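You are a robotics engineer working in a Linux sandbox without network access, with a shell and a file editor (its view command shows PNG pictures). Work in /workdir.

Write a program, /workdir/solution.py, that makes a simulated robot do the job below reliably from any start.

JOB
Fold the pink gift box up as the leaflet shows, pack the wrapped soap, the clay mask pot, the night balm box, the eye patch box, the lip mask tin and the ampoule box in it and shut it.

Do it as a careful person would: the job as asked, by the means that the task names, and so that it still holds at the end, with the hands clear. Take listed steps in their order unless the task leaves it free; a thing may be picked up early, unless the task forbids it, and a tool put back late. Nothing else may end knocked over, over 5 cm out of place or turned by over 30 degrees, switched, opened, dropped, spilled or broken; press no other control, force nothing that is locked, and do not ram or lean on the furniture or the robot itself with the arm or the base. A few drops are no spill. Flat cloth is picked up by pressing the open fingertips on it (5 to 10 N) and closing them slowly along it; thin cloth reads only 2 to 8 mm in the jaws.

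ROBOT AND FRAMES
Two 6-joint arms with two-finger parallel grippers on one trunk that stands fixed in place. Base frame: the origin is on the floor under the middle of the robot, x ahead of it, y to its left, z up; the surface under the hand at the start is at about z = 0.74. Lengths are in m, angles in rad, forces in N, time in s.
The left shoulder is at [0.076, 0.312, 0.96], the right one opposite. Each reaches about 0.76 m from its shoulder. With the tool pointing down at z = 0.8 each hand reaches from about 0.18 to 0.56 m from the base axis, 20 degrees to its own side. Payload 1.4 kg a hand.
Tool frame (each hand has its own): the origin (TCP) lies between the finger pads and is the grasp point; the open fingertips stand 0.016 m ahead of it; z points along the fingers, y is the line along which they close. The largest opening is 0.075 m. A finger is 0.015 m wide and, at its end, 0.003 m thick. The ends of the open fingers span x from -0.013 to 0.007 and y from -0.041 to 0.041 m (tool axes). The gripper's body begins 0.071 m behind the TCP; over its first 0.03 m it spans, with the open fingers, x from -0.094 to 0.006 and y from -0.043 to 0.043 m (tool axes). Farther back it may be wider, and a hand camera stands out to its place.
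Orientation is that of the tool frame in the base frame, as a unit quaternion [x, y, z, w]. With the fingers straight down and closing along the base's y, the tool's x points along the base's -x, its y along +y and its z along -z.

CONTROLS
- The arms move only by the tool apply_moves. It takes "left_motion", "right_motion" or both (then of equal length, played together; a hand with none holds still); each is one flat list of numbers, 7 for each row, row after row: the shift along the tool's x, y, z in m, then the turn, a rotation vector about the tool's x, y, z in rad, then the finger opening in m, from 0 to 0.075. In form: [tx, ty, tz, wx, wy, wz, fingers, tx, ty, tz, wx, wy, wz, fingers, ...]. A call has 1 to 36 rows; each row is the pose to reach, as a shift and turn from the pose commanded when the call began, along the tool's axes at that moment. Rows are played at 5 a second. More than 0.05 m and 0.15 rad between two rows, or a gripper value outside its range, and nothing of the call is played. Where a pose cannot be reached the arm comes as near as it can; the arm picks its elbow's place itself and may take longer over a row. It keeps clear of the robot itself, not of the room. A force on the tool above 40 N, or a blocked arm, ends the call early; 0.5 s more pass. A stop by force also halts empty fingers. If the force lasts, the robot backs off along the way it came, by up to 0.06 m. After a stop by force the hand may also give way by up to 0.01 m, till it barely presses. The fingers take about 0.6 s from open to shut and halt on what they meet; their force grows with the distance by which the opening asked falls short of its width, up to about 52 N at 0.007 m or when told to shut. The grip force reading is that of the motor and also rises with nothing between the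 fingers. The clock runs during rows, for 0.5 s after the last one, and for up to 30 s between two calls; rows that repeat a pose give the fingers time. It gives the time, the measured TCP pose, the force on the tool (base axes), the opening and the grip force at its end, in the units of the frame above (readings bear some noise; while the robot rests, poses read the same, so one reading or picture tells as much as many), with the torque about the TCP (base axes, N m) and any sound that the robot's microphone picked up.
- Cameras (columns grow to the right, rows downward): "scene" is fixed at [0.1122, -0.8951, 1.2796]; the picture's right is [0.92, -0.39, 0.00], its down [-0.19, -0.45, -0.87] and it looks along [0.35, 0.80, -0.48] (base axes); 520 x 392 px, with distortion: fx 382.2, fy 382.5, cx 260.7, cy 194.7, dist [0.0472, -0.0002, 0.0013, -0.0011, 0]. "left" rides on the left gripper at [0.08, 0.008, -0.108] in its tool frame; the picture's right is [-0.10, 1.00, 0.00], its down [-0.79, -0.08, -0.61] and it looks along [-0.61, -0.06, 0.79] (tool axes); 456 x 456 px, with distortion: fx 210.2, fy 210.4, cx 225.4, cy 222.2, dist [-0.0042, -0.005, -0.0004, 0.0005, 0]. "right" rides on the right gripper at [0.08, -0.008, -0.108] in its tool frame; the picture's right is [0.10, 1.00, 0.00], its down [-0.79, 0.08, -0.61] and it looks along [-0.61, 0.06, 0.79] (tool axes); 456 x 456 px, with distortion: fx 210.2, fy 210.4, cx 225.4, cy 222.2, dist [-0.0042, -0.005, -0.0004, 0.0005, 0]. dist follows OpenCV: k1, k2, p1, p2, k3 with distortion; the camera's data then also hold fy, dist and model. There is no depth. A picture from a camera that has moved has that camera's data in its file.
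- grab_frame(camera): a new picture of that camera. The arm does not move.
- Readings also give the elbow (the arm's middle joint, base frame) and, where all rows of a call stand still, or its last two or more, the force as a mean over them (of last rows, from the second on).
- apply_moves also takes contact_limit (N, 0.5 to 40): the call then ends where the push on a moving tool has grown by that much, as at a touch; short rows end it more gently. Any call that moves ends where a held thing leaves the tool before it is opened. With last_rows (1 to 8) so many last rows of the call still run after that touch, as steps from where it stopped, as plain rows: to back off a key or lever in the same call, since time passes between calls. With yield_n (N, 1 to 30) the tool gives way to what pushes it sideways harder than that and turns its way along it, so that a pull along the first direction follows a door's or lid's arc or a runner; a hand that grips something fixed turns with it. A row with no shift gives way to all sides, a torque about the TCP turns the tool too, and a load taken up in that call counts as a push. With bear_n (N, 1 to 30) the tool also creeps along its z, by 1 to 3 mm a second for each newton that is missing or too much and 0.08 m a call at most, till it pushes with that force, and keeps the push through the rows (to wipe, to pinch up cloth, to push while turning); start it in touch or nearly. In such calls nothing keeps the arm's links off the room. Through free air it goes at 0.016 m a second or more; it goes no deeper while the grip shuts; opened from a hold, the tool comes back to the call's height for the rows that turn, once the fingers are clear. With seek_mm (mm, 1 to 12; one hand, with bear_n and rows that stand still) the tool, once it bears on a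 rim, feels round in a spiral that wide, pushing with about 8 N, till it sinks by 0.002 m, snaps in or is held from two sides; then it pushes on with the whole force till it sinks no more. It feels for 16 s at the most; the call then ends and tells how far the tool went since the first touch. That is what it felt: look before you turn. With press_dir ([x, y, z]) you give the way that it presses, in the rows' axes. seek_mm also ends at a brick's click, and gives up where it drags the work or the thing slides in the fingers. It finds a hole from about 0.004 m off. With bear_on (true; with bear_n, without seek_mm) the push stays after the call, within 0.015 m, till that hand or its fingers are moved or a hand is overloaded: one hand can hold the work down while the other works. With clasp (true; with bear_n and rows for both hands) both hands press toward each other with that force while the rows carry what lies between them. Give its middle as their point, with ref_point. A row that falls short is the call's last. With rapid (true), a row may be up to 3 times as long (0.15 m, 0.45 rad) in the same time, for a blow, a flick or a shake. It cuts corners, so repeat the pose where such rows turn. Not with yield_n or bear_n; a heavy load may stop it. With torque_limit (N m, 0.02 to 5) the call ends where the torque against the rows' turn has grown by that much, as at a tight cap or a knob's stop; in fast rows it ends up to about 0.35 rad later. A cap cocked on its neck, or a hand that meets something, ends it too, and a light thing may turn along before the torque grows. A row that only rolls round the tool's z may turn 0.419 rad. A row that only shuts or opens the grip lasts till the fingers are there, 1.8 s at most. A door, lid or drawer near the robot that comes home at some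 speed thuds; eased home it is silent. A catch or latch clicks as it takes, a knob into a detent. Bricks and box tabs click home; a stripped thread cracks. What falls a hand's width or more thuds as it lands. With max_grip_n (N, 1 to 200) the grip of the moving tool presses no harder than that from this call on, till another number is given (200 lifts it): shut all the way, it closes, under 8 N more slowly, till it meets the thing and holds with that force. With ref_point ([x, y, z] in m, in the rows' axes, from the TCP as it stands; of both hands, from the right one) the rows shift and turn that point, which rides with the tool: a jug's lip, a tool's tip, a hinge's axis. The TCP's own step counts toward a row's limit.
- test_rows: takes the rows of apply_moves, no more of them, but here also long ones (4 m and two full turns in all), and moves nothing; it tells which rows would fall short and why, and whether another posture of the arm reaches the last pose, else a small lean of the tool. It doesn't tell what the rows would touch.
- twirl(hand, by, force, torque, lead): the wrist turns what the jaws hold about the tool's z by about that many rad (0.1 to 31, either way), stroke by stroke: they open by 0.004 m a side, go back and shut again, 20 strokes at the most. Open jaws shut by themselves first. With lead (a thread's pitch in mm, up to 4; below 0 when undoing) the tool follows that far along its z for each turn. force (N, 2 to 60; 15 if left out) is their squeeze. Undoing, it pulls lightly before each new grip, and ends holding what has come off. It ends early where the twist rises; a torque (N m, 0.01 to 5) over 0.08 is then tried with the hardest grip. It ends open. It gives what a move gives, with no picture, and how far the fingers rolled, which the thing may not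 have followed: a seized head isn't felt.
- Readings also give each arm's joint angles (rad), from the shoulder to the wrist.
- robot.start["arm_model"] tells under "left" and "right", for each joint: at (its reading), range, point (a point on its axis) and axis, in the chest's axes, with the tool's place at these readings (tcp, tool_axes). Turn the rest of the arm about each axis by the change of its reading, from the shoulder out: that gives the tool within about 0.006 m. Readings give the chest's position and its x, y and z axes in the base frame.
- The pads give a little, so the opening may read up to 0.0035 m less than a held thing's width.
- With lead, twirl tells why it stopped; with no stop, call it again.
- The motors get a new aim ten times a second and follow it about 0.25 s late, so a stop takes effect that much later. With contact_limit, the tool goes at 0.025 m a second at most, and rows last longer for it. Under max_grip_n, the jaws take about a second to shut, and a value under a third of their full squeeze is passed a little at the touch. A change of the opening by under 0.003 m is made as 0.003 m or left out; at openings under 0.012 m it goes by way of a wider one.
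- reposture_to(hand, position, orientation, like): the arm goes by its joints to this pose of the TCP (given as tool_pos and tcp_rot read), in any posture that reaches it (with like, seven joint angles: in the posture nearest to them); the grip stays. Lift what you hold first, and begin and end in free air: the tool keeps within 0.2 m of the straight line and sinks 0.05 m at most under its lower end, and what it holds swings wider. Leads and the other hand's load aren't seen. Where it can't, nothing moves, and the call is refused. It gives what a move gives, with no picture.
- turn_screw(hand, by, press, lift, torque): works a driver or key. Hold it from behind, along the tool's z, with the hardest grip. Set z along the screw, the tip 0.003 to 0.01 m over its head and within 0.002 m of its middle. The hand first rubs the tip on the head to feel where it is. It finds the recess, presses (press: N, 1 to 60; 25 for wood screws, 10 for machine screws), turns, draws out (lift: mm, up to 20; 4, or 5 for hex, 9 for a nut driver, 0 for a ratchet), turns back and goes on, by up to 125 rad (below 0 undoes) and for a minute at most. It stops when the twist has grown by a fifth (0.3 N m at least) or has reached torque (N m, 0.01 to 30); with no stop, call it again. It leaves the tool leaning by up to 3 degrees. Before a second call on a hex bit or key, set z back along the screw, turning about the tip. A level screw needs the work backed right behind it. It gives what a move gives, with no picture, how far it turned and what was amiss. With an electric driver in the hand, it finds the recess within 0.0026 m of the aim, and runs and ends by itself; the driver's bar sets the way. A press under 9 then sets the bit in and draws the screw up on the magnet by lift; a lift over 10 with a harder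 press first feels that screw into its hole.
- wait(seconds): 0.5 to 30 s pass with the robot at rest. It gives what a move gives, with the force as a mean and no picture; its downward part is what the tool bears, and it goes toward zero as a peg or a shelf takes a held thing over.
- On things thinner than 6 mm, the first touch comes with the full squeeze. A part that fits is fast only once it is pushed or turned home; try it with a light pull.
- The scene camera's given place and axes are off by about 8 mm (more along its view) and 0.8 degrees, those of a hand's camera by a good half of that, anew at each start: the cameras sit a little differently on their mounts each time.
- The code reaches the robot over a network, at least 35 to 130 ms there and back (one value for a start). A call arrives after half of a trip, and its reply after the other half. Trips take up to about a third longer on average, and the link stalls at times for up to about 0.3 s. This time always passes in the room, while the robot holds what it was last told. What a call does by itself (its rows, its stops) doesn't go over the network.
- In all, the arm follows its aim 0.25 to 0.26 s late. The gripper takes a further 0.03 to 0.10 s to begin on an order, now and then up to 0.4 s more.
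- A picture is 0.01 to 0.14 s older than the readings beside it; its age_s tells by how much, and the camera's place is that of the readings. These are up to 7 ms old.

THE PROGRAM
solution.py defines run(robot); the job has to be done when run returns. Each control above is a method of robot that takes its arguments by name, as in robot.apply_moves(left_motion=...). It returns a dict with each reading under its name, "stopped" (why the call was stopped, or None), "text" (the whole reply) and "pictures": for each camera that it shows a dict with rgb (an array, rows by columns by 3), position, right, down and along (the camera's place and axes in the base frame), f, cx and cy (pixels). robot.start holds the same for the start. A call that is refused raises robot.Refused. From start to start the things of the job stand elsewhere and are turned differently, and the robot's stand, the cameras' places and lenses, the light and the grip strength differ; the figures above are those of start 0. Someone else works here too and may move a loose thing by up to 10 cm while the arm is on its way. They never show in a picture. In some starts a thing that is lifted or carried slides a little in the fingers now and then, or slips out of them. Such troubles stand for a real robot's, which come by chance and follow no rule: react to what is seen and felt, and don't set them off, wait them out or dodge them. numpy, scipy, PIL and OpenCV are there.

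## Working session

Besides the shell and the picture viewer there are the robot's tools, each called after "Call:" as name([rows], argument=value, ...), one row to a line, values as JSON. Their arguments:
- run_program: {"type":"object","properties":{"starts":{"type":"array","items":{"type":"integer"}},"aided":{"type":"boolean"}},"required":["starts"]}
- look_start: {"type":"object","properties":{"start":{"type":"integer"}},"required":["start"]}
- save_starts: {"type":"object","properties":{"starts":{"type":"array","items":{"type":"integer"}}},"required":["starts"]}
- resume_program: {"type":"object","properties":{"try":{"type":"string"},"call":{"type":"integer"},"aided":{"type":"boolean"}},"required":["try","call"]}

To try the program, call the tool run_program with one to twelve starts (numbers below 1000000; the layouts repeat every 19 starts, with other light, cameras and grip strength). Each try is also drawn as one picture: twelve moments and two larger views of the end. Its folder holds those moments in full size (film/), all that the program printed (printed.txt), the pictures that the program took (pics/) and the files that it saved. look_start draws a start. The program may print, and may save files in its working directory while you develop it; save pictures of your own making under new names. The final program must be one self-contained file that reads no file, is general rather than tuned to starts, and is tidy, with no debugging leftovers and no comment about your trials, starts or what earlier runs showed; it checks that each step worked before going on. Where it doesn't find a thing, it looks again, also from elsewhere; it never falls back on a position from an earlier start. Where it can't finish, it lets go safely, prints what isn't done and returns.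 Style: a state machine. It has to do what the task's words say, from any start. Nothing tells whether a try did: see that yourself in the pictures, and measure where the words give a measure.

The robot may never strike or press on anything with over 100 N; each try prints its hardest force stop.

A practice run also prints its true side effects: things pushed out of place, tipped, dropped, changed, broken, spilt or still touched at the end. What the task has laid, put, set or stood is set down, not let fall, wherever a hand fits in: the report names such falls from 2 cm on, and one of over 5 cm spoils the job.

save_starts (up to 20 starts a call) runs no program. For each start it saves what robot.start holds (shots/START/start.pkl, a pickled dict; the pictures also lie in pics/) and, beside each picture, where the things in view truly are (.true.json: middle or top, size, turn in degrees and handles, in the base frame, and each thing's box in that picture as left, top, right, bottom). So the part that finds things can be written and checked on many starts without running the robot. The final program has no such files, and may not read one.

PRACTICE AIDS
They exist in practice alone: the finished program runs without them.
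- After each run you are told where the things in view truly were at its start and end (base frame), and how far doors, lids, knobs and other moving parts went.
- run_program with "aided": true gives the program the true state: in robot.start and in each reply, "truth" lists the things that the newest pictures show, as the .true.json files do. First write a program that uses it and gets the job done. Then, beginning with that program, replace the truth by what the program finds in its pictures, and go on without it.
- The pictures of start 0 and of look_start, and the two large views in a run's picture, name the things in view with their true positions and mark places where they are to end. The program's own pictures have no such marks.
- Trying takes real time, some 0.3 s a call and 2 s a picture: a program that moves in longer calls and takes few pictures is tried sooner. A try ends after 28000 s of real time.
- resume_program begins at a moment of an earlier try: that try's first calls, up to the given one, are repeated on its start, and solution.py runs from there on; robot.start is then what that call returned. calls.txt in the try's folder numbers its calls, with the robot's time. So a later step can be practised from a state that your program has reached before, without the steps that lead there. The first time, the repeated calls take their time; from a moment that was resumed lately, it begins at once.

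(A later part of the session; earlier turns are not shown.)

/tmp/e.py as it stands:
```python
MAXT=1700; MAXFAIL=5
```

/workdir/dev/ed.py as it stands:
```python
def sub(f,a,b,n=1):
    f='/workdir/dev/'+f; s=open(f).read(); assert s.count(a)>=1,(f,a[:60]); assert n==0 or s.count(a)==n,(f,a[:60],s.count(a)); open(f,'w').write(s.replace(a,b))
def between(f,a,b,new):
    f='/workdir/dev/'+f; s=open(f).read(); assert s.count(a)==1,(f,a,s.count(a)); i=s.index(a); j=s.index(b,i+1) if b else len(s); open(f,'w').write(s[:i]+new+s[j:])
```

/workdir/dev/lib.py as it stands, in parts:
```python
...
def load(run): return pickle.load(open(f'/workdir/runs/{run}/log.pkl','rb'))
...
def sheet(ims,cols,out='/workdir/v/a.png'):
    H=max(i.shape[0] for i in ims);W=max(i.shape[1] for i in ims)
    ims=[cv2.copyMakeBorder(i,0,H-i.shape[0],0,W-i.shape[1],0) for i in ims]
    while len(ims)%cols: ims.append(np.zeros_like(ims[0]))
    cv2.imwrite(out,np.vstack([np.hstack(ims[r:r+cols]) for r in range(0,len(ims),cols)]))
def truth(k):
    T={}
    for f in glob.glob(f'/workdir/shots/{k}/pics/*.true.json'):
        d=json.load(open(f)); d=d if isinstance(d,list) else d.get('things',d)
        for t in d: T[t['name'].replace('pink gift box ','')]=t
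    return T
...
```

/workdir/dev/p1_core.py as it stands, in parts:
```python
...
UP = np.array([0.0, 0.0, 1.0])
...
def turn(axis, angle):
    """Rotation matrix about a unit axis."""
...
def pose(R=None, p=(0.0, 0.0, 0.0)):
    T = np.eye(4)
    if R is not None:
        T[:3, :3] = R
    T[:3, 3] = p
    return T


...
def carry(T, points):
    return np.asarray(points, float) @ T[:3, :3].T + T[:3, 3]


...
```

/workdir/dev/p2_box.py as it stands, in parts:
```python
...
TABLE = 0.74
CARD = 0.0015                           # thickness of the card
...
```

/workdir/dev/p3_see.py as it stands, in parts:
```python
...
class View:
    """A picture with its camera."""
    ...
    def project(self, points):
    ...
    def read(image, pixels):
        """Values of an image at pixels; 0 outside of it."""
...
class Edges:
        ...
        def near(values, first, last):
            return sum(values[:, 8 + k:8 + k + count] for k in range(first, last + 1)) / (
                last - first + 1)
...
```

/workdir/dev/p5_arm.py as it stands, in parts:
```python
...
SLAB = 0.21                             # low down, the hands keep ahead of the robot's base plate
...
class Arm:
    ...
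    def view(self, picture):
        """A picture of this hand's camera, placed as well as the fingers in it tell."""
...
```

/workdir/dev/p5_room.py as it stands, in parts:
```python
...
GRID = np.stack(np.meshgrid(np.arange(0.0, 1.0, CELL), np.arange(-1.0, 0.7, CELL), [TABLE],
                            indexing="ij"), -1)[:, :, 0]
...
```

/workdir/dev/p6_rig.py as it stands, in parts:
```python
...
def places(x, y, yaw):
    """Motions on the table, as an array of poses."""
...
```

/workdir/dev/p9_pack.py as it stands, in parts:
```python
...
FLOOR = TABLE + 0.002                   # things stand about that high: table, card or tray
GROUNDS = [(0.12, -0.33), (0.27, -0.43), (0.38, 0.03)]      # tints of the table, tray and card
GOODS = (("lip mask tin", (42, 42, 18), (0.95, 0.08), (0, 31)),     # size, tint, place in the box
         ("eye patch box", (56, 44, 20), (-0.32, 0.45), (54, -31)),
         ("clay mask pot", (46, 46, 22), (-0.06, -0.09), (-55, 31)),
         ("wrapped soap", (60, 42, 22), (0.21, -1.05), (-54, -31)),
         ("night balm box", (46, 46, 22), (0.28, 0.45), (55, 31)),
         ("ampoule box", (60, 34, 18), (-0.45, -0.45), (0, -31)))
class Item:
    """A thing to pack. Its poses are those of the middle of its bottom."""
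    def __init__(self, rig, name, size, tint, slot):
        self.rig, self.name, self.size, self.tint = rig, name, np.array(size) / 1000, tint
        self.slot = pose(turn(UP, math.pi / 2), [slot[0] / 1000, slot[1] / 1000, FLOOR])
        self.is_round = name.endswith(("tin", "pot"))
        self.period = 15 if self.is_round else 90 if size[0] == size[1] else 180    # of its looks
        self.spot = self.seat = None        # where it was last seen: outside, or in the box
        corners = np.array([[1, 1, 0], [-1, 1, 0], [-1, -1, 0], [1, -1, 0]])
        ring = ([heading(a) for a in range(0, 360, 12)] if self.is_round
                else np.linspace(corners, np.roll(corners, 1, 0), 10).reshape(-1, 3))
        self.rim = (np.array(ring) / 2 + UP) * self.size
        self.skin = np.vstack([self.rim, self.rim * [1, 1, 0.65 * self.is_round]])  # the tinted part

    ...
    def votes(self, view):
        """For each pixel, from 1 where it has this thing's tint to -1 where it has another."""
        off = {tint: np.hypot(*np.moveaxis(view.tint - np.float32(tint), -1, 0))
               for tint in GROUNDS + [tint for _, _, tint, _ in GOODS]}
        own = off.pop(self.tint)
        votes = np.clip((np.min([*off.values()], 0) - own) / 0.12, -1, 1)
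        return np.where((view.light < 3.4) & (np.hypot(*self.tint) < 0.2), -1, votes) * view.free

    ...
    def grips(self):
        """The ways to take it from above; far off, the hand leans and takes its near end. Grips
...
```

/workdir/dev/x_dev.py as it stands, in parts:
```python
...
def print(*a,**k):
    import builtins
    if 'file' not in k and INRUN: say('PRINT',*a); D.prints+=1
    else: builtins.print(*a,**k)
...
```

View /workdir/v/a.png

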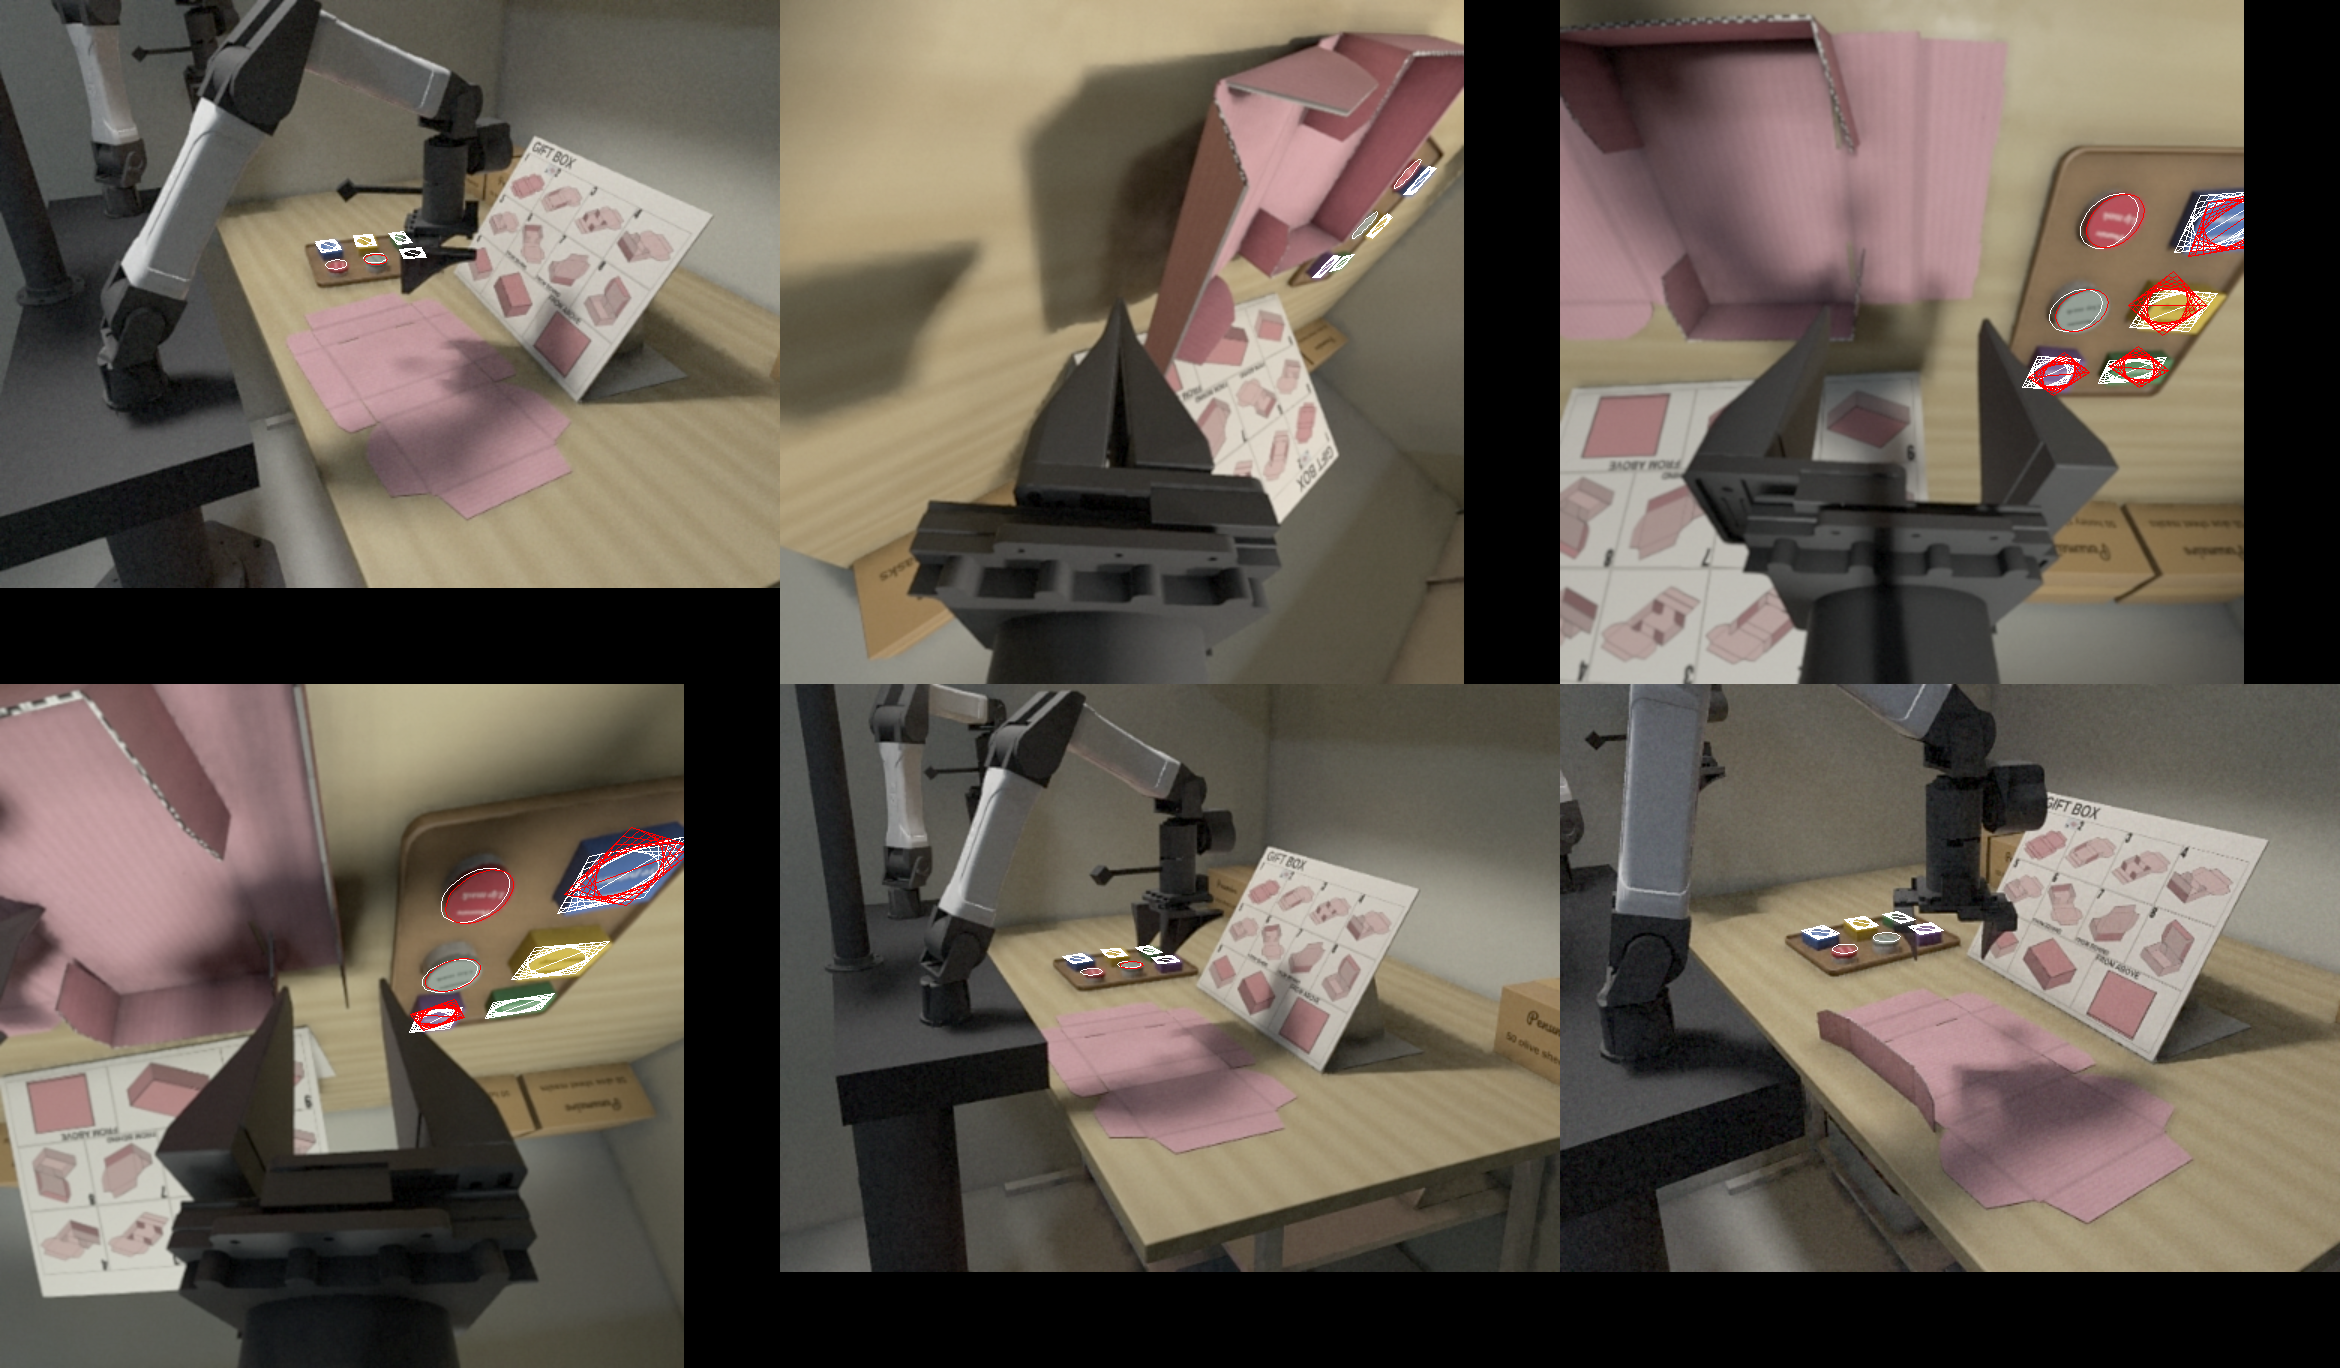

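```bash
cd /workdir; cat > /tmp/it3.py <<'EOF'
exec(open('/workdir/dev/lib.py').read())
data=pickle.load(open('/tmp/items.pkl','rb'))
items=[Item(None,*g) for g in GOODS]
def tpose(t): return pose(turn(UP,math.radians(t['yaw'])),[*t['centre'][:2],t['foot_top_z'][0]])
ims=[]
for d in data:
    if (d['run'],d['n']) not in (('072_start3',335),('072_start3',403),('072_start8',81)): continue
    v=View(d['pic'],d['cam']); v.pose=d['pose']; v.free=np.unpackbits(d['free'])[:v.free.size].reshape(v.free.shape).astype(np.float32)
    for it in items:
        if it.is_round: continue
        t=tpose(d['truth'][it.name]); px=v.project(carry(t,it.skin)); c=px.mean(0).round().astype(int)
        def crop(im): return cv2.resize(cv2.getRectSubPix(im,(80,80),tuple(map(float,c))),None,fx=3,fy=3,interpolation=cv2.INTER_NEAREST)
        a=crop((255*(v.rgb[...,::-1]/255.)**0.7).astype(np.uint8)); b=crop(cv2.cvtColor(((it.votes(v)+1)*127).astype(np.uint8),cv2.COLOR_GRAY2BGR))
        h=cv2.convexHull(np.int32((px-c+40)*3)); cv2.polylines(b,[h],True,(0,255,0),1)
        ims+=[a,b]
sheet(ims,8)
EOF
python3 /tmp/it3.py
```

```text
(no output)
```

View /workdir/v/a.png

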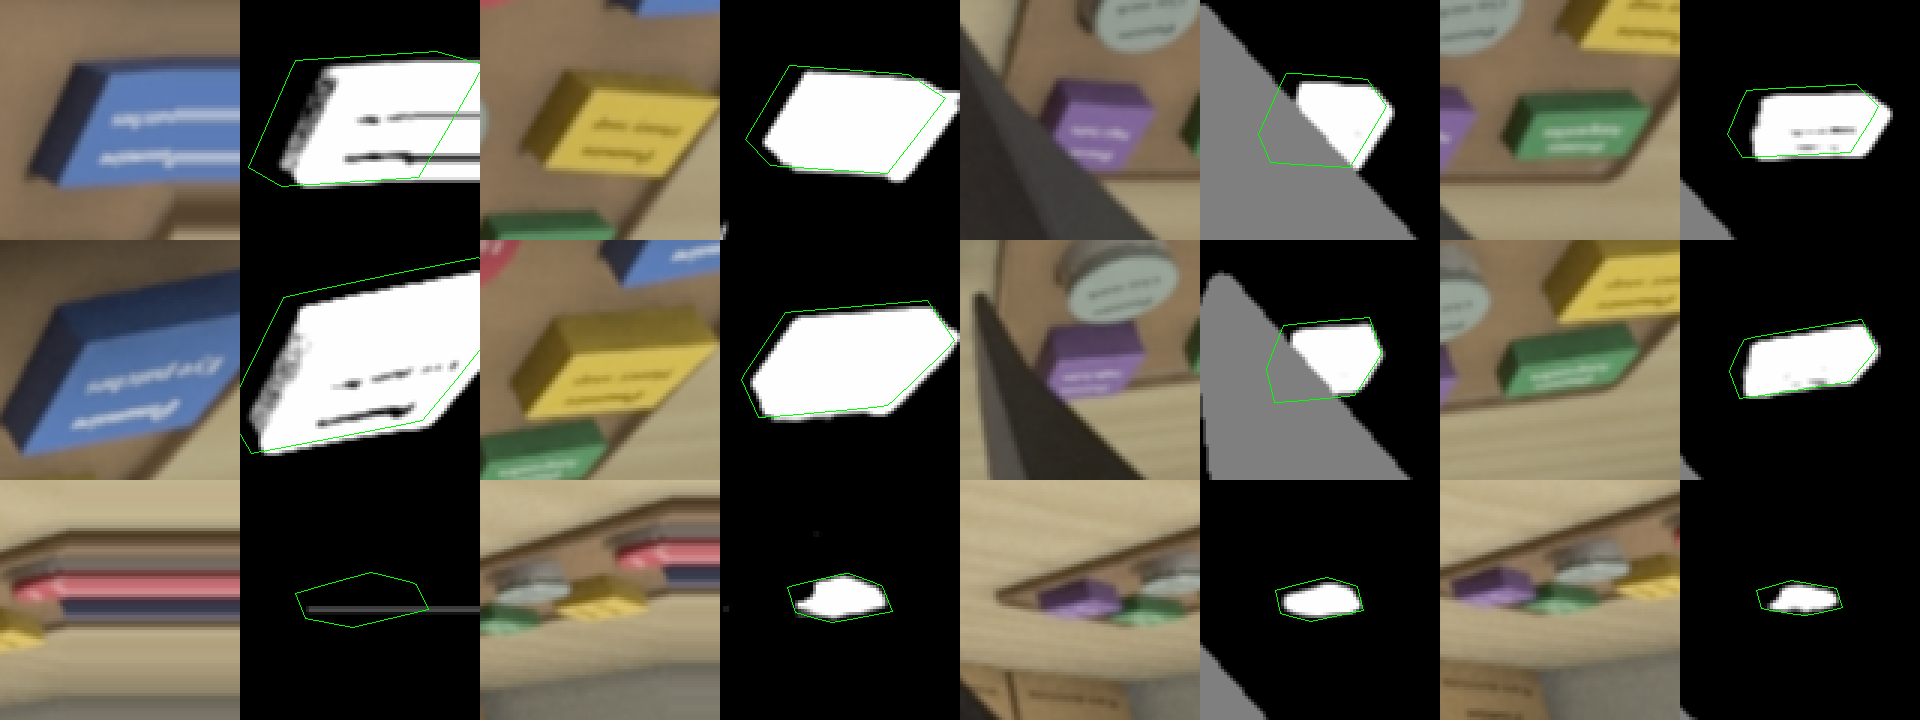

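```bash
cd /workdir; python3 - <<'EOF'
exec(open('/workdir/dev/ed.py').read())
between('p9_pack.py','    def votes(self, view):','    def grips(self):','''    def votes(self, view):
        """For each pixel, from 1 where it has this thing's tint to -1 where it has another."""
        off = {tint: np.hypot(*np.moveaxis(view.tint - np.float32(tint), -1, 0))
               for tint in GROUNDS + [tint for _, _, tint, _ in GOODS]}
        own = off.pop(self.tint)
        votes = np.clip((np.min([*off.values()], 0) - own) / 0.12 + 0.3, -1, 1)
        return np.where((view.light < 3.3) & (np.hypot(*self.tint) < 0.2), -1, votes) * view.free

    def sight(self, view, near=None):
        """Where a picture shows it, or None."""
        votes = self.votes(view)
        flat = view.read(votes + 1, view.project(GRID + self.size[2] * UP)) - 1
        score = 2 * cv2.blur(flat, (7, 7)) - cv2.blur(flat, (17, 17)) - 9 * (GRID[..., 0] < SLAB)
        if near is not None:
            score -= 2 * np.linalg.norm(GRID - near[:3, 3], axis=-1)
        first = GRID[np.unravel_index(np.argmax(score), score.shape)]

        def stand(state):
            return pose(turn(UP, state[2]), [*state[:2], FLOOR])

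        def within(state, image=votes, grown=1.0):
            """The sum of an image over its outline at some x, y and yaw."""
            pixels = view.project(carry(stand(state), self.skin * [grown, grown, 1]))
            outline = cv2.convexHull(np.int32(8 * np.clip(pixels, -200, 700)))
            mask = cv2.fillConvexPoly(np.zeros(image.shape, np.uint8), outline, 1, shift=3)
            return cv2.mean(image, mask)[0] * cv2.countNonZero(mask)

        def climb(state, steps, moves):
            for step in steps:
                for _ in range(8):
                    state, before = max(state + step * np.vstack([0 * state, moves, -moves]),
                                        key=within), state
                    if (state == before).all():
                        break
            return state
        moves = np.diag([1, 1, 30 * (not self.is_round)])
        state = max((climb(np.r_[first[:2], yaw], (0.005, 0.002), moves[:2])
                     for yaw in np.radians(np.arange(0, self.period, 18))), key=within)
        state = climb(state, (0.002, 0.001, 0.0005), moves)
        match, shown = within(state), within(state, view.free)
        area = cv2.contourArea(cv2.convexHull(np.float32(view.project(carry(stand(state), self.skin)))))
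        if shown > 0.6 * area and match > 0.4 * shown and within(state, grown=1.35) < match:
            return stand(state)

''')
EOF
time python3 /tmp/it2.py
```

```text
072_start0 6 scene 4 lip  -1,3,0 | eye  MISS | clay -1,-5,-0 | wrap 2,-4,-5
072_start0 62 scene 4 lip  -1,-3,0 | eye  MISS | clay -2,-5,-0 | wrap 0,-6,-7
072_start0 180 right 3 clay 3,3,-0 | wrap 7,9,0 | nigh 5,6,-6 | ampo 8,11,-2
072_start0 209 right 3 clay 1,-1,-0 | nigh 4,5,-7 | ampo MISS
072_start0 388 left 2 lip  4,1,0 | eye  7,5,-0 | clay 100,-470,-0 | wrap 7,1,0
072_start0 760 right 3 clay 1,-1,-0 | nigh 9,5,-1 | ampo 7,5,5
072_start0 894 right 4 clay 0,0,-0 | wrap 3,2,-4 | nigh 6,6,-5 | ampo 8,14,-8
072_start0 1059 right 6 lip  MISS | eye  MISS | clay MISS | wrap MISS | nigh MISS | ampo MISS
072_start1 6 scene 3 lip  2,-3,0 | eye  MISS | wrap 6,-8,24
072_start1 78 scene 3 clay -3,-8,0 | wrap -8,1,-87 | nigh -2,-5,-25 | ampo MISS
072_start1 224 right 4 lip  2,3,0 | eye  2,11,-1 | clay 2,-0,0 | wrap 5,6,-0
072_start1 252 right 4 lip  2,3,0 | eye  -2,18,10 | clay -1,-1,0 | wrap 0,2,-7
072_start1 342 right 3 lip  1,1,0 | eye  2,10,-2 | clay 1,-1,0 | wrap 4,5,-0
072_start1 436 right 2 lip  3,-0,0 | clay 4,-2,0 | nigh 9,1,17 | ampo 10,9,-4
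072_start3 6 scene 3 lip  6,15,0 | eye  MISS | clay 171,-524,-0 | wrap 6,9,-21
072_start3 23 scene 2 clay 4,-3,-0 | nigh -9,28,22
072_start3 335 right 4 lip  0,6,0 | eye  0,18,2 | clay 1,8,-0 | wrap 4,13,0 | nigh 7,8,-1 | ampo 5,14,-5
072_start3 354 right 4 lip  1,6,0 | eye  0,15,-1 | clay 0,6,-0 | wrap 3,12,-2 | nigh 7,8,1 | ampo 4,13,-5
072_start3 383 left 5 lip  6,10,0 | clay 7,10,-0 | wrap 10,15,-3 | nigh 13,14,17 | ampo 12,15,2
072_start3 403 left 5 lip  4,5,0 | eye  5,11,-2 | clay 2,4,-0 | wrap 7,9,1 | nigh 10,4,-4 | ampo 7,9,-6
072_start3 592 left 1 clay -1,1,-0
072_start3 698 right 3 lip  7,10,0 | clay 9,9,-0 | nigh 18,16,16 | ampo 16,19,-6
072_start4 6 right 2 clay 0,-2,-0 | nigh 8,2,9 | ampo 7,7,-0
072_start4 24 scene 2 nigh MISS | ampo MISS
072_start4 68 scene 5 lip  1,1,0 | eye  MISS | clay 0,-2,-0 | wrap -1,-6,-5 | ampo 13,-2,73
072_start4 205 right 3 lip  2,2,0 | eye  3,9,-1 | clay 3,-0,-0 | wrap 4,2,-4
072_start4 408 right 1 clay 0,-4,-0 | wrap 4,2,-4
072_start4 426 right 3 lip  -3,-1,0 | clay -1,-2,-0 | wrap 1,2,-2 | nigh 4,-1,1 | ampo 3,2,-4
072_start4 440 right 1 clay -3,-1,-0 | ampo 6,8,-0
072_start4 497 left 5 lip  -1,2,0 | eye  4,7,-1 | clay -2,-2,-0 | wrap 3,3,2 | ampo -3,0,-15
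072_start6 6 right 3 clay 8,7,0 | nigh 15,14,1 | ampo 14,20,-2
072_start6 6 scene 4 lip  10,13,0 | eye  MISS | clay 5,0,0 | wrap MISS
072_start6 51 scene 4 lip  4,3,0 | eye  MISS | clay 5,-4,0 | wrap 9,11,-13
072_start6 472 right 3 lip  5,5,0 | clay 5,3,0 | nigh 10,6,6
072_start6 494 left 1 eye  6,0,1 | nigh 8,3,4
072_start6 755 left 3 lip  12,7,0 | clay 12,4,0 | nigh 18,7,12 | ampo 18,11,-6
072_start7 6 scene 5 lip  MISS | eye  3,13,-23 | clay -3,-2,0 | wrap -3,-2,-14 | nigh 3,-1,-10 | ampo 3,15,-15
072_start7 73 scene 4 lip  -2,4,-0 | eye  5,14,-38 | clay MISS | wrap -4,-1,-7
072_start7 200 right 2 clay 0,5,0 | nigh 4,9,-8 | ampo 5,17,1
072_start7 397 right 4 lip  3,3,-0 | clay 3,3,0 | nigh 10,5,2 | ampo 10,11,-1
072_start7 420 left 4 lip  4,-1,-0 | eye  7,2,-6 | clay 207,-229,0 | wrap 9,2,2 | ampo 11,-1,-1
072_start7 471 left 3 lip  6,-0,-0 | clay 7,-1,0 | nigh 12,1,12
072_start7 657 right 3 clay 6,6,0 | wrap 6,12,3 | nigh 13,15,-14 | ampo 15,21,-9
072_start7 785 left 3 lip  8,1,0 | clay 9,0,0 | nigh 14,1,9
072_start7 1010 right 2 lip  3,4,0 | clay 3,4,0 | nigh 8,7,7
072_start8 6 scene 5 lip  MISS | eye  MISS | clay -1,4,0 | wrap MISS | ampo MISS
072_start8 36 scene 6 lip  MISS | eye  MISS | clay 3,11,0 | wrap MISS | nigh 2,15,-28 | ampo MISS
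072_start8 81 right 4 clay 5,6,0 | wrap -1,3,-13 | nigh MISS | ampo MISS
072_start8 416 right 3 clay 4,1,0 | nigh -3,-2,-26 | ampo MISS
21
real	0m19.175s
user	0m18.862s
sys	0m0.504s
```

```bash
cd /workdir; python3 - <<'EOF'
exec(open('/workdir/dev/ed.py').read())
between('p9_pack.py','    def sight(self, view, near=None):','    def grips(self):','''    def sight(self, view, near=None):
        """Where a picture shows it, or None. All of its top has its tint, and nothing round it."""
        votes = self.votes(view)
        tinted, other = np.maximum(votes, 0), np.minimum(votes, 0)
        flat = view.read(votes + 1, view.project(GRID + self.size[2] * UP)) - 1
        score = 2 * cv2.blur(flat, (7, 7)) - cv2.blur(flat, (17, 17)) - 9 * (GRID[..., 0] < SLAB)
        if near is not None:
            score -= 2 * np.linalg.norm(GRID - near[:3, 3], axis=-1)
        first = GRID[np.unravel_index(np.argmax(score), score.shape)]

        def outline(state, points):
            pixels = view.project(carry(places(*state), points + FLOOR * UP))
            return cv2.convexHull(np.int32(8 * np.clip(pixels, -200, 700)))

        def within(state, points, image):
            mask = cv2.fillConvexPoly(np.zeros(image.shape, np.uint8), outline(state, points), 1,
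                                      shift=3)
            return cv2.mean(image, mask)[0] * cv2.countNonZero(mask)

        def merit(state):
            return within(state, self.skin, tinted) + within(state, self.rim, other)

        def climb(state, steps, moves):
            for step in steps:
                for _ in range(8):
                    state, before = max(state + step * np.vstack([0 * state, moves, -moves]),
                                        key=merit), state
                    if (state == before).all():
                        break
            return state
        moves = np.diag([1, 1, 30 * (not self.is_round)])
        state = max((climb(np.r_[first[:2], yaw], (0.005, 0.002), moves[:2])
                     for yaw in np.radians(np.arange(0, self.period, 18))), key=merit)
        state = climb(state, (0.002, 0.001, 0.0005), moves)
        shown = within(state, self.rim, view.free)
        if (shown > 0.6 * cv2.contourArea(outline(state, self.rim)) / 64
                and within(state, self.rim, votes) > 0.4 * shown
                and within(state, self.skin * [1.4, 1.4, 1], tinted) < merit(state) + 0.5 * shown):
            return places(*state) @ pose(p=FLOOR * UP)

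''')
sub('p9_pack.py',"self.rim * [1, 1, 0.65 * self.is_round]])  # the tinted part","self.rim * [1, 1, 0]])")
EOF
time python3 /tmp/it2.py
```

```text
072_start0 6 scene 4 lip  0,-4,0 | eye  2,-8,4 | clay 1,-2,-0 | wrap -1,-10,-4
072_start0 62 scene 4 lip  -1,-5,0 | eye  -1,-8,-6 | clay 0,-2,-0 | wrap 0,-5,-11
072_start0 180 right 3 clay 3,3,-0 | wrap 5,0,-2 | nigh 3,3,-4 | ampo 5,6,-2
072_start0 209 right 3 clay 1,-1,-0 | nigh -0,0,-7 | ampo 0,-4,-2
072_start0 388 left 2 lip  1,-2,0 | eye  3,1,-3 | clay 125,-491,-0 | wrap -2,-1,-5
072_start0 760 right 3 clay 1,-1,-0 | nigh 1,-1,-6 | ampo 4,-1,5
072_start0 894 right 4 lip  -81,-188,0 | clay 2,-0,-0 | wrap 1,-4,-2 | nigh 0,-2,-4 | ampo 1,-2,-2
072_start0 1059 right 6 lip  MISS | eye  2,-10,1 | clay 5,1,-0 | wrap 0,-9,-2 | nigh 0,-2,-7 | ampo MISS
072_start1 6 scene 3 lip  1,-5,0 | eye  -0,-17,-6 | wrap -1,-16,3
072_start1 78 scene 3 clay -0,-3,0 | wrap 2,-7,-14 | nigh -4,-5,-16 | ampo -3,-7,-8
072_start1 224 right 4 lip  2,1,0 | eye  1,5,-3 | clay 3,1,0 | wrap 5,5,0
072_start1 252 right 4 lip  -1,0,0 | eye  -1,2,-4 | clay 1,2,0 | wrap -2,-2,-2
072_start1 342 right 3 lip  0,-0,0 | eye  0,4,-3 | clay 1,0,0 | wrap 3,3,1
072_start1 436 right 2 lip  3,-2,0 | clay 5,-2,0 | nigh 1,-2,3 | ampo 8,3,-8
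072_start3 6 scene 3 lip  2,7,0 | eye  4,-5,-9 | clay 168,-526,-0 | wrap 1,-2,-34
072_start3 23 scene 2 clay 2,-2,-0 | nigh -7,0,-34
072_start3 335 right 4 lip  0,6,0 | clay 2,8,-0 | wrap 3,13,2 | nigh 5,8,0 | ampo 3,12,-1
072_start3 354 right 4 lip  -1,5,0 | eye  -1,11,0 | clay 1,7,-0 | wrap 2,12,0 | nigh 5,7,0 | ampo 2,12,-0
072_start3 383 left 5 lip  5,10,0 | clay 8,10,-0 | wrap 10,14,-3 | nigh 4,8,1 | ampo 10,14,-3
072_start3 403 left 5 lip  2,4,0 | eye  3,8,-0 | clay 5,5,-0 | wrap 7,8,0 | nigh 0,3,1 | ampo 5,7,-5
072_start3 592 left 1 clay -1,1,-0
072_start3 698 right 3 lip  7,8,0 | clay 10,10,-0 | wrap 13,9,-10 | nigh 9,9,4 | ampo 12,12,-3
072_start4 6 right 2 clay 1,-2,-0 | nigh 3,-2,-4 | ampo 1,1,3
072_start4 24 scene 2 nigh -3,-5,-24 | ampo -1,-8,3
072_start4 68 scene 5 lip  -3,-4,0 | eye  -3,-12,1 | clay -2,-8,-0 | wrap -3,-11,9 | ampo -3,-8,-2
072_start4 205 right 3 lip  2,0,0 | eye  3,1,-3 | clay 3,0,-0 | wrap 3,0,-0
072_start4 408 right 1 clay 0,-3,-0
072_start4 426 right 3 lip  -3,-1,0 | clay -1,-2,-0 | wrap 1,1,-2 | nigh 0,-2,-3 | ampo 1,1,-1
072_start4 440 right 1 clay 0,1,-0 | wrap -2,-8,-7
072_start4 497 left 5 lip  -2,1,0 | eye  -1,1,0 | clay -1,-1,-0 | wrap -1,-1,14 | ampo -7,-2,1
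072_start6 6 right 3 clay 8,7,0 | nigh 10,9,-4 | ampo 11,13,-5
072_start6 6 scene 4 lip  6,14,0 | eye  2,-4,-6 | clay 5,0,0 | wrap 2,-4,-4
072_start6 51 scene 4 lip  3,3,0 | eye  0,-12,-6 | clay 3,-7,0 | wrap -2,-9,-33
072_start6 472 right 3 lip  4,4,0 | clay 6,3,0 | nigh 7,4,-1
072_start6 494 left 1 eye  2,-1,-2 | clay 118,-367,0 | nigh 4,-4,4
072_start6 755 left 3 lip  11,6,0 | clay 13,5,0 | nigh 11,4,2 | ampo 15,8,-2
072_start7 6 scene 5 lip  -5,-5,-0 | eye  -2,-4,-6 | clay -2,-0,0 | wrap -6,-1,-54 | nigh 2,-0,2 | ampo -2,-4,-4
072_start7 73 scene 4 lip  -5,-2,-0 | eye  -4,-5,-8 | clay MISS | wrap -5,-6,19
072_start7 200 right 2 clay 1,6,0 | nigh 2,6,-3 | ampo 3,11,-1
072_start7 397 right 4 lip  3,2,-0 | clay 4,3,0 | nigh 6,3,2 | ampo 7,7,0
072_start7 420 left 4 lip  2,-2,-0 | eye  4,1,0 | clay 205,-227,0 | wrap 8,1,1 | ampo 5,-2,-1
072_start7 471 left 3 lip  6,-0,-0 | clay 8,-1,0 | nigh 4,-2,1
072_start7 657 right 3 clay 6,4,0 | wrap 8,5,-4 | nigh 6,3,-0 | ampo 8,5,-4
072_start7 785 left 3 lip  7,1,0 | clay 10,1,0 | nigh 6,-2,1
072_start7 1010 right 2 lip  3,4,0 | clay 4,4,0 | nigh 6,3,-0
072_start8 6 scene 5 lip  MISS | eye  -6,-12,-9 | clay 1,2,0 | wrap -10,-13,4 | nigh -10,1,-10 | ampo -6,0,-1
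072_start8 36 scene 6 lip  MISS | eye  -7,-11,-7 | clay 0,1,0 | wrap -13,-15,-7 | nigh -9,-1,-10 | ampo -5,-2,-0
072_start8 81 right 4 lip  -4,-6,-0 | clay 2,1,0 | wrap -8,-16,-8 | nigh -6,-5,-13 | ampo -6,-5,-2
072_start8 416 right 3 clay 10,7,0 | nigh -7,-4,-12 | ampo -3,-7,2
21
real	0m25.611s
user	0m25.399s
sys	0m0.384s
```

```bash
cd /workdir; python3 - <<'EOF'
exec(open('/workdir/dev/lib.py').read())
T=truth(0); print(T['pink gift box']); print([k for k in T]); print(TABLE,CARD)
EOF
cat dev/p4_know.py | sed -n 1,187p; cat /tmp/dry.py
```

```text
{'name': 'pink gift box', 'centre': [0.423, -0.202, 0.741], 'size': [0.192, 0.149, 0.002], 'yaw': -176.0, 'tilt': 0, 'foot_top_z': [0.74, 0.742], 'box': [-18, 251, -10, 258]}
['pink gift box', 'wrapped soap', 'inside', 'clay mask pot', 'night balm box', 'eye patch box', 'lip mask tin', 'ampoule box', 'right front ear', 'inner wall', 'wall top', 'front wall', 'right side', 'right back ear', 'left front ear', 'back wall']
0.74 0.0015


# ---------------------------------------------------------------- what is known

SLOT = {name: k for k, name in enumerate(["x", "y", "yaw"] + CREASES)}
OWN = len(SLOT)
ERRORS = {"left": slice(OWN, OWN + 9), "right": slice(OWN + 9, OWN + 18),
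          "scene": slice(OWN + 18, OWN + 24)}
VIEW_DOUBT = np.repeat([0.0012, 0.005], 3)      # what is left of a camera's error in each picture


def choices(step=4.0, **ranges):
    """All the ways that creases may stand, from ranges in degrees."""
    found = [{}]
    for name, (low, high) in ranges.items():
        angles = np.radians(np.linspace(low, high, int((high - low) / step) + 2))
        found = [folds | {name.replace("_", " "): angle} for folds in found for angle in angles]
    return found


class Estimate:
    """The box's place and creases, each arm's errors (offsets of its joints and its base) and
    the error of the scene camera's pose, with their covariance."""

    def __init__(self):
        arm = np.diag(np.r_[np.radians([0.5, 0.4, 0.4, 3.0, 1.8, 1.8]), 0.004, 0.004, 0.004])
        arm[6, 3] = 0.25 * arm[3, 3]        # the wrist's offset is made up for at the base
        self.mean = np.zeros(OWN + 24)
        self.cov = block_diag(np.eye(3), 1e-5 * np.eye(OWN - 3), arm @ arm.T, arm @ arm.T,
                              np.diag(np.repeat([0.008, 0.014], 3) ** 2))

    @staticmethod
    def box_of(state):
        return Box(*state[:3], dict(zip(CREASES, state[3:OWN])))

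    @property
    def box(self):
        return self.box_of(self.mean)

    def angle(self, crease):
        return math.degrees(self.mean[SLOT[crease]])

    def doubt(self, name):
        return math.sqrt(self.cov[SLOT[name], SLOT[name]])

    def assume(self, name, value, doubt):
        k = SLOT[name]
        self.cov[k], self.cov[:, k] = 0, 0
        self.mean[k], self.cov[k, k] = value, doubt ** 2

    def loosen(self, doubt, *names):
        for name in names:
            self.cov[SLOT[name], SLOT[name]] += doubt ** 2

    def disturb(self, doubt):
        """The box may have moved by about that much."""
        self.loosen(doubt, "x", "y")
        self.loosen(5 * doubt, "yaw")

    def place(self, box, doubt):
        for name, value, scale in (("x", box.x, 1), ("y", box.y, 1), ("yaw", box.yaw, 5)):
            self.assume(name, value, scale * doubt)

    @staticmethod
    def arm_gain(J):
        """How an arm's errors move its tool."""
        return np.c_[J, np.eye(6)[:, :3]]

    def arm_error(self, hand, J):
        return self.arm_gain(J) @ self.mean[ERRORS[hand]]

    def learn(self, hand, slopes, miss, doubt):
        """Take in one measure that depends on an arm's errors."""
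        row = np.zeros(len(self.mean))
        row[ERRORS[hand]] = slopes
        spread = self.cov @ row
        gain = spread / (row @ spread + doubt ** 2)
        self.mean, self.cov = self.mean + gain * miss, self.cov - np.outer(gain, spread)

    def search(self, views, box, reach, groups=()):
        """Slide and turn the box, and try the creases' choices, till it covers the pink best."""
        def cover(box):
            return sum(view.cover(box) for view in views)
        for step in np.geomspace(max(reach / 2, 0.004), 0.002, 4):
            for group in groups if step > 0.003 else ():
                box = max((box.folded(folds) for folds in group), key=cover)
            best = cover(box)
            for _ in range(8):
                moves = [box.moved(box.x + dx, box.y + dy, box.yaw + 6 * da) for dx, dy, da
                         in step * np.vstack([np.eye(3), -np.eye(3)])]
                moves += [box.turned(side * 6 * step, [0, v, 0])
                          for side in (1, -1) for v in (0.12, -0.15)]
                scores = [cover(moved) for moved in moves]
                if max(scores) <= best:
                    break
                box, best = moves[int(np.argmax(scores))], max(scores)
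        return box

    def refine(self, views, state, reaches, without=()):
        """Fit everything to the edges in the pictures, from a first guess. It gives the state
        with each view's own error, its information, and each view's matches."""
        size = len(self.mean)
        prior = block_diag(np.linalg.inv(self.cov), *[np.diag(VIEW_DOUBT ** -2.0)] * len(views))
        centre = np.r_[self.mean, np.zeros(6 * len(views))]
        state = np.r_[state, centre[len(state):]]
        left_out = sum((CARRIES[name] for name in without), np.zeros(len(PANELS), int)) > 0
        gains = [np.zeros((6, len(state))) for _ in views]
        for k, (view, gain) in enumerate(zip(views, gains)):
            gain[:, ERRORS[view.camera]] = view.gain
            gain[:, size + 6 * k:size + 6 * k + 6] = np.eye(6)
        for reach in reaches:
            box, rows, misses, weights, edges = self.box_of(state), [], [], [], []
            for view, gain in zip(views, gains):
                view.correct(gain @ state)
                seen = Edges(view, box)
                miss, sure = seen.match(reach)
                own, camera = seen.slopes(box, CREASES)
                row = camera @ gain
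                row[:, :OWN] = own
                rows.append(row)
                misses.append(miss)
                weights.append(0.5 * sure * ~left_out[seen.owner] * (~seen.line | (reach < 9)))
                edges.append(seen)
            step, information, weight = robust_step(
                np.vstack(rows), np.concatenate(misses), np.concatenate(weights),
                prior, state - centre, reach)
            state = state + step
        for view, gain in zip(views, gains):
            view.correct(gain @ state)
        found = 2 * weight[np.concatenate([seen.outline for seen in edges])]
        return state, information, found

    def update(self, views, groups=()):
        """Take in new pictures; each group lists the ways that some creases may stand now.
        It tells whether the pictures bear the box out, and only then keeps what they show."""
        for view in views:
            view.correct(view.gain @ self.mean[ERRORS[view.camera]])
        box = self.search(views, self.box, 2 * self.doubt("x"), groups)
        loose = [name for group in groups for name in group[0]]
        for name in loose:
            self.assume(name, box.folds[name], 0.15)
        unsure = any(np.diag(self.cov)[ERRORS[view.camera]][3] > 4e-4 for view in views)
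        state = self.refine(views, np.r_[box.x, box.y, box.yaw, self.mean[3:]],
                            (24, 17, 12, 8, 5) if unsure else (10, 7, 5), loose)[0]
        for group in groups:
            box = self.box_of(state)
            boxes = sorted((box.folded(folds) for folds in group),
                           key=lambda box: -sum(view.cover(box) for view in views))[:40]
            box = max(boxes, key=lambda box: sum(
                Edges(view, box).evidence() + view.cover(box) / 12 for view in views))
            for name in group[0]:
                state[SLOT[name]] = self.mean[SLOT[name]] = box.folds[name]
        state, information, found = self.refine(views, state, (5, 4, 3, 3))
        self.agreement = found.sum() / (len(found) + 10)
        if self.agreement < 0.35:
            return False
        size = len(self.mean)
        self.mean, self.cov = state[:size], np.linalg.inv(information)[:size, :size]
        return True

    def update_widely(self, views, groups=()):
        """As update; where the pictures agree only so-so, it also tries that the box has moved
        farther than was expected."""
        wide = copy.deepcopy(self)
        seen = self.update(views, groups)
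        if self.agreement < 0.45:
            wide.disturb(0.02)
            if wide.update(views, groups) and wide.agreement > self.agreement + 0.02:
                self.mean, self.cov, self.agreement, seen = wide.mean, wide.cov, wide.agreement, True
        return seen

    def find(self, view):
        """Look for the box anywhere on the table, in the scene picture."""
        view.correct(self.mean[ERRORS["scene"]])
        x, y = np.meshgrid(np.arange(0.1, 0.85, 0.005), np.arange(-0.8, 0.5, 0.005))
        pink = view.read(view.pink, view.project(np.stack([x, y, np.full(x.shape, TABLE)], -1)))
        blob = largest(cv2.erode((pink > 0.2).astype(np.uint8), np.ones((3, 3))))
        if not blob.any():
            return False
        middle = self.box.moved(0, 0, 0).corners().mean(0)
        boxes = []
        for yaw in np.radians(np.arange(-180, 180, 15)):
            off = turn(UP, yaw) @ middle
            boxes.append(self.box.moved(x[blob].mean() - off[0], y[blob].mean() - off[1], yaw))
        boxes = sorted(boxes, key=view.cover)[-8:]
        self.place(max((self.search([view], box, 0.05) for box in boxes), key=view.cover), 0.02)
        return True
exec(open('/workdir/dev/lib.py').read())
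PREP=pickle.load(open('/tmp/prep.pkl','rb'))
def dry(k):
    r=R_(); r.start=start(k); job=Job(r); rig=job.rig; E=rig.estimate; out=[]; t0=time.time()
    pic,T,b=PREP[k]; v=View(pic); v.pose=T; E.place(Box(*b),0.001); rig.room=Room(v,rig.box)
    def slide(goal): out.append('>%.0f,%.0f,%.0f'%(goal[0]*100,goal[1]*100,np.degrees(goal[2]))); E.mean[:3]=goal
    rig.slide=slide
    def setf(**f):
        for n,a in f.items(): E.mean[SLOT[n]]=np.radians(a)
    def perform(rig,plan,kinds,pins=None,aids=None,arms=None):
        t=time.time(); strokes={kind:plan(rig.model,*kind) for kind in kinds}
        ways=[Way(arm,s.poses(),kinds[kind],kind=kind,elbow=s.elbow) for kind,s in strokes.items() for arm in arms or rig.arms.values()]
        team=rig.station(ways,[g for g in (pins,aids) if g is not None],strokes[ways[0].kind].footing)
        s=strokes[ways[0].kind]; n=type(s).__name__; t=time.time()-t; slow='(%.0fs)'%t if t>8 else ''
        if not team: out.append('NO-'+n+slow); return False
        c=sum(w.cost for w in team); g=''
        if len(team)>1: g='/%.0f'%(1000*min(arms_apart(team[0].arm.kin.balls(rig.place@team[0].poses[h.beside]),h.arm.kin.balls(rig.place@h.poses[h.own])) for h in team[1:]))
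        out.append(n[:2]+(team[0].arm.hand[0] if arms is None else '')+'%.0f'%c+g+slow); name=list(s.outcomes[0][0])[0]
        f={'Claw':{name:20},'Scoop':{name:90},'Fork':{name:79},'Squeeze':{name:94},'Lift':dict(front=31,inner=66,top=6),'Tuck':dict(front=90,top=86,inner=94),'Pinch':{name:48 if name=='flap' else 70},'Clamp':{name:93},'Hoist':dict(back=22),'Shut':dict(back=88,lid=92)}[n]
        setf(**f); return True
    globals()['perform']=perform
    for _,state,most in Job.STATES[1:]:
        if state=='pack': continue
        try:
            while not getattr(job,state)(): pass
        except Trouble as e: out.append('TROUBLE'); break
        out.append('|')
    print(k,'%.0f,%.0f,%.0f'%(b[0]*100,b[1]*100,np.degrees(b[2])),' '.join(out),'%.0fs'%(time.time()-t0),flush=True)
for k in eval(sys.argv[1]): dry(k)
```

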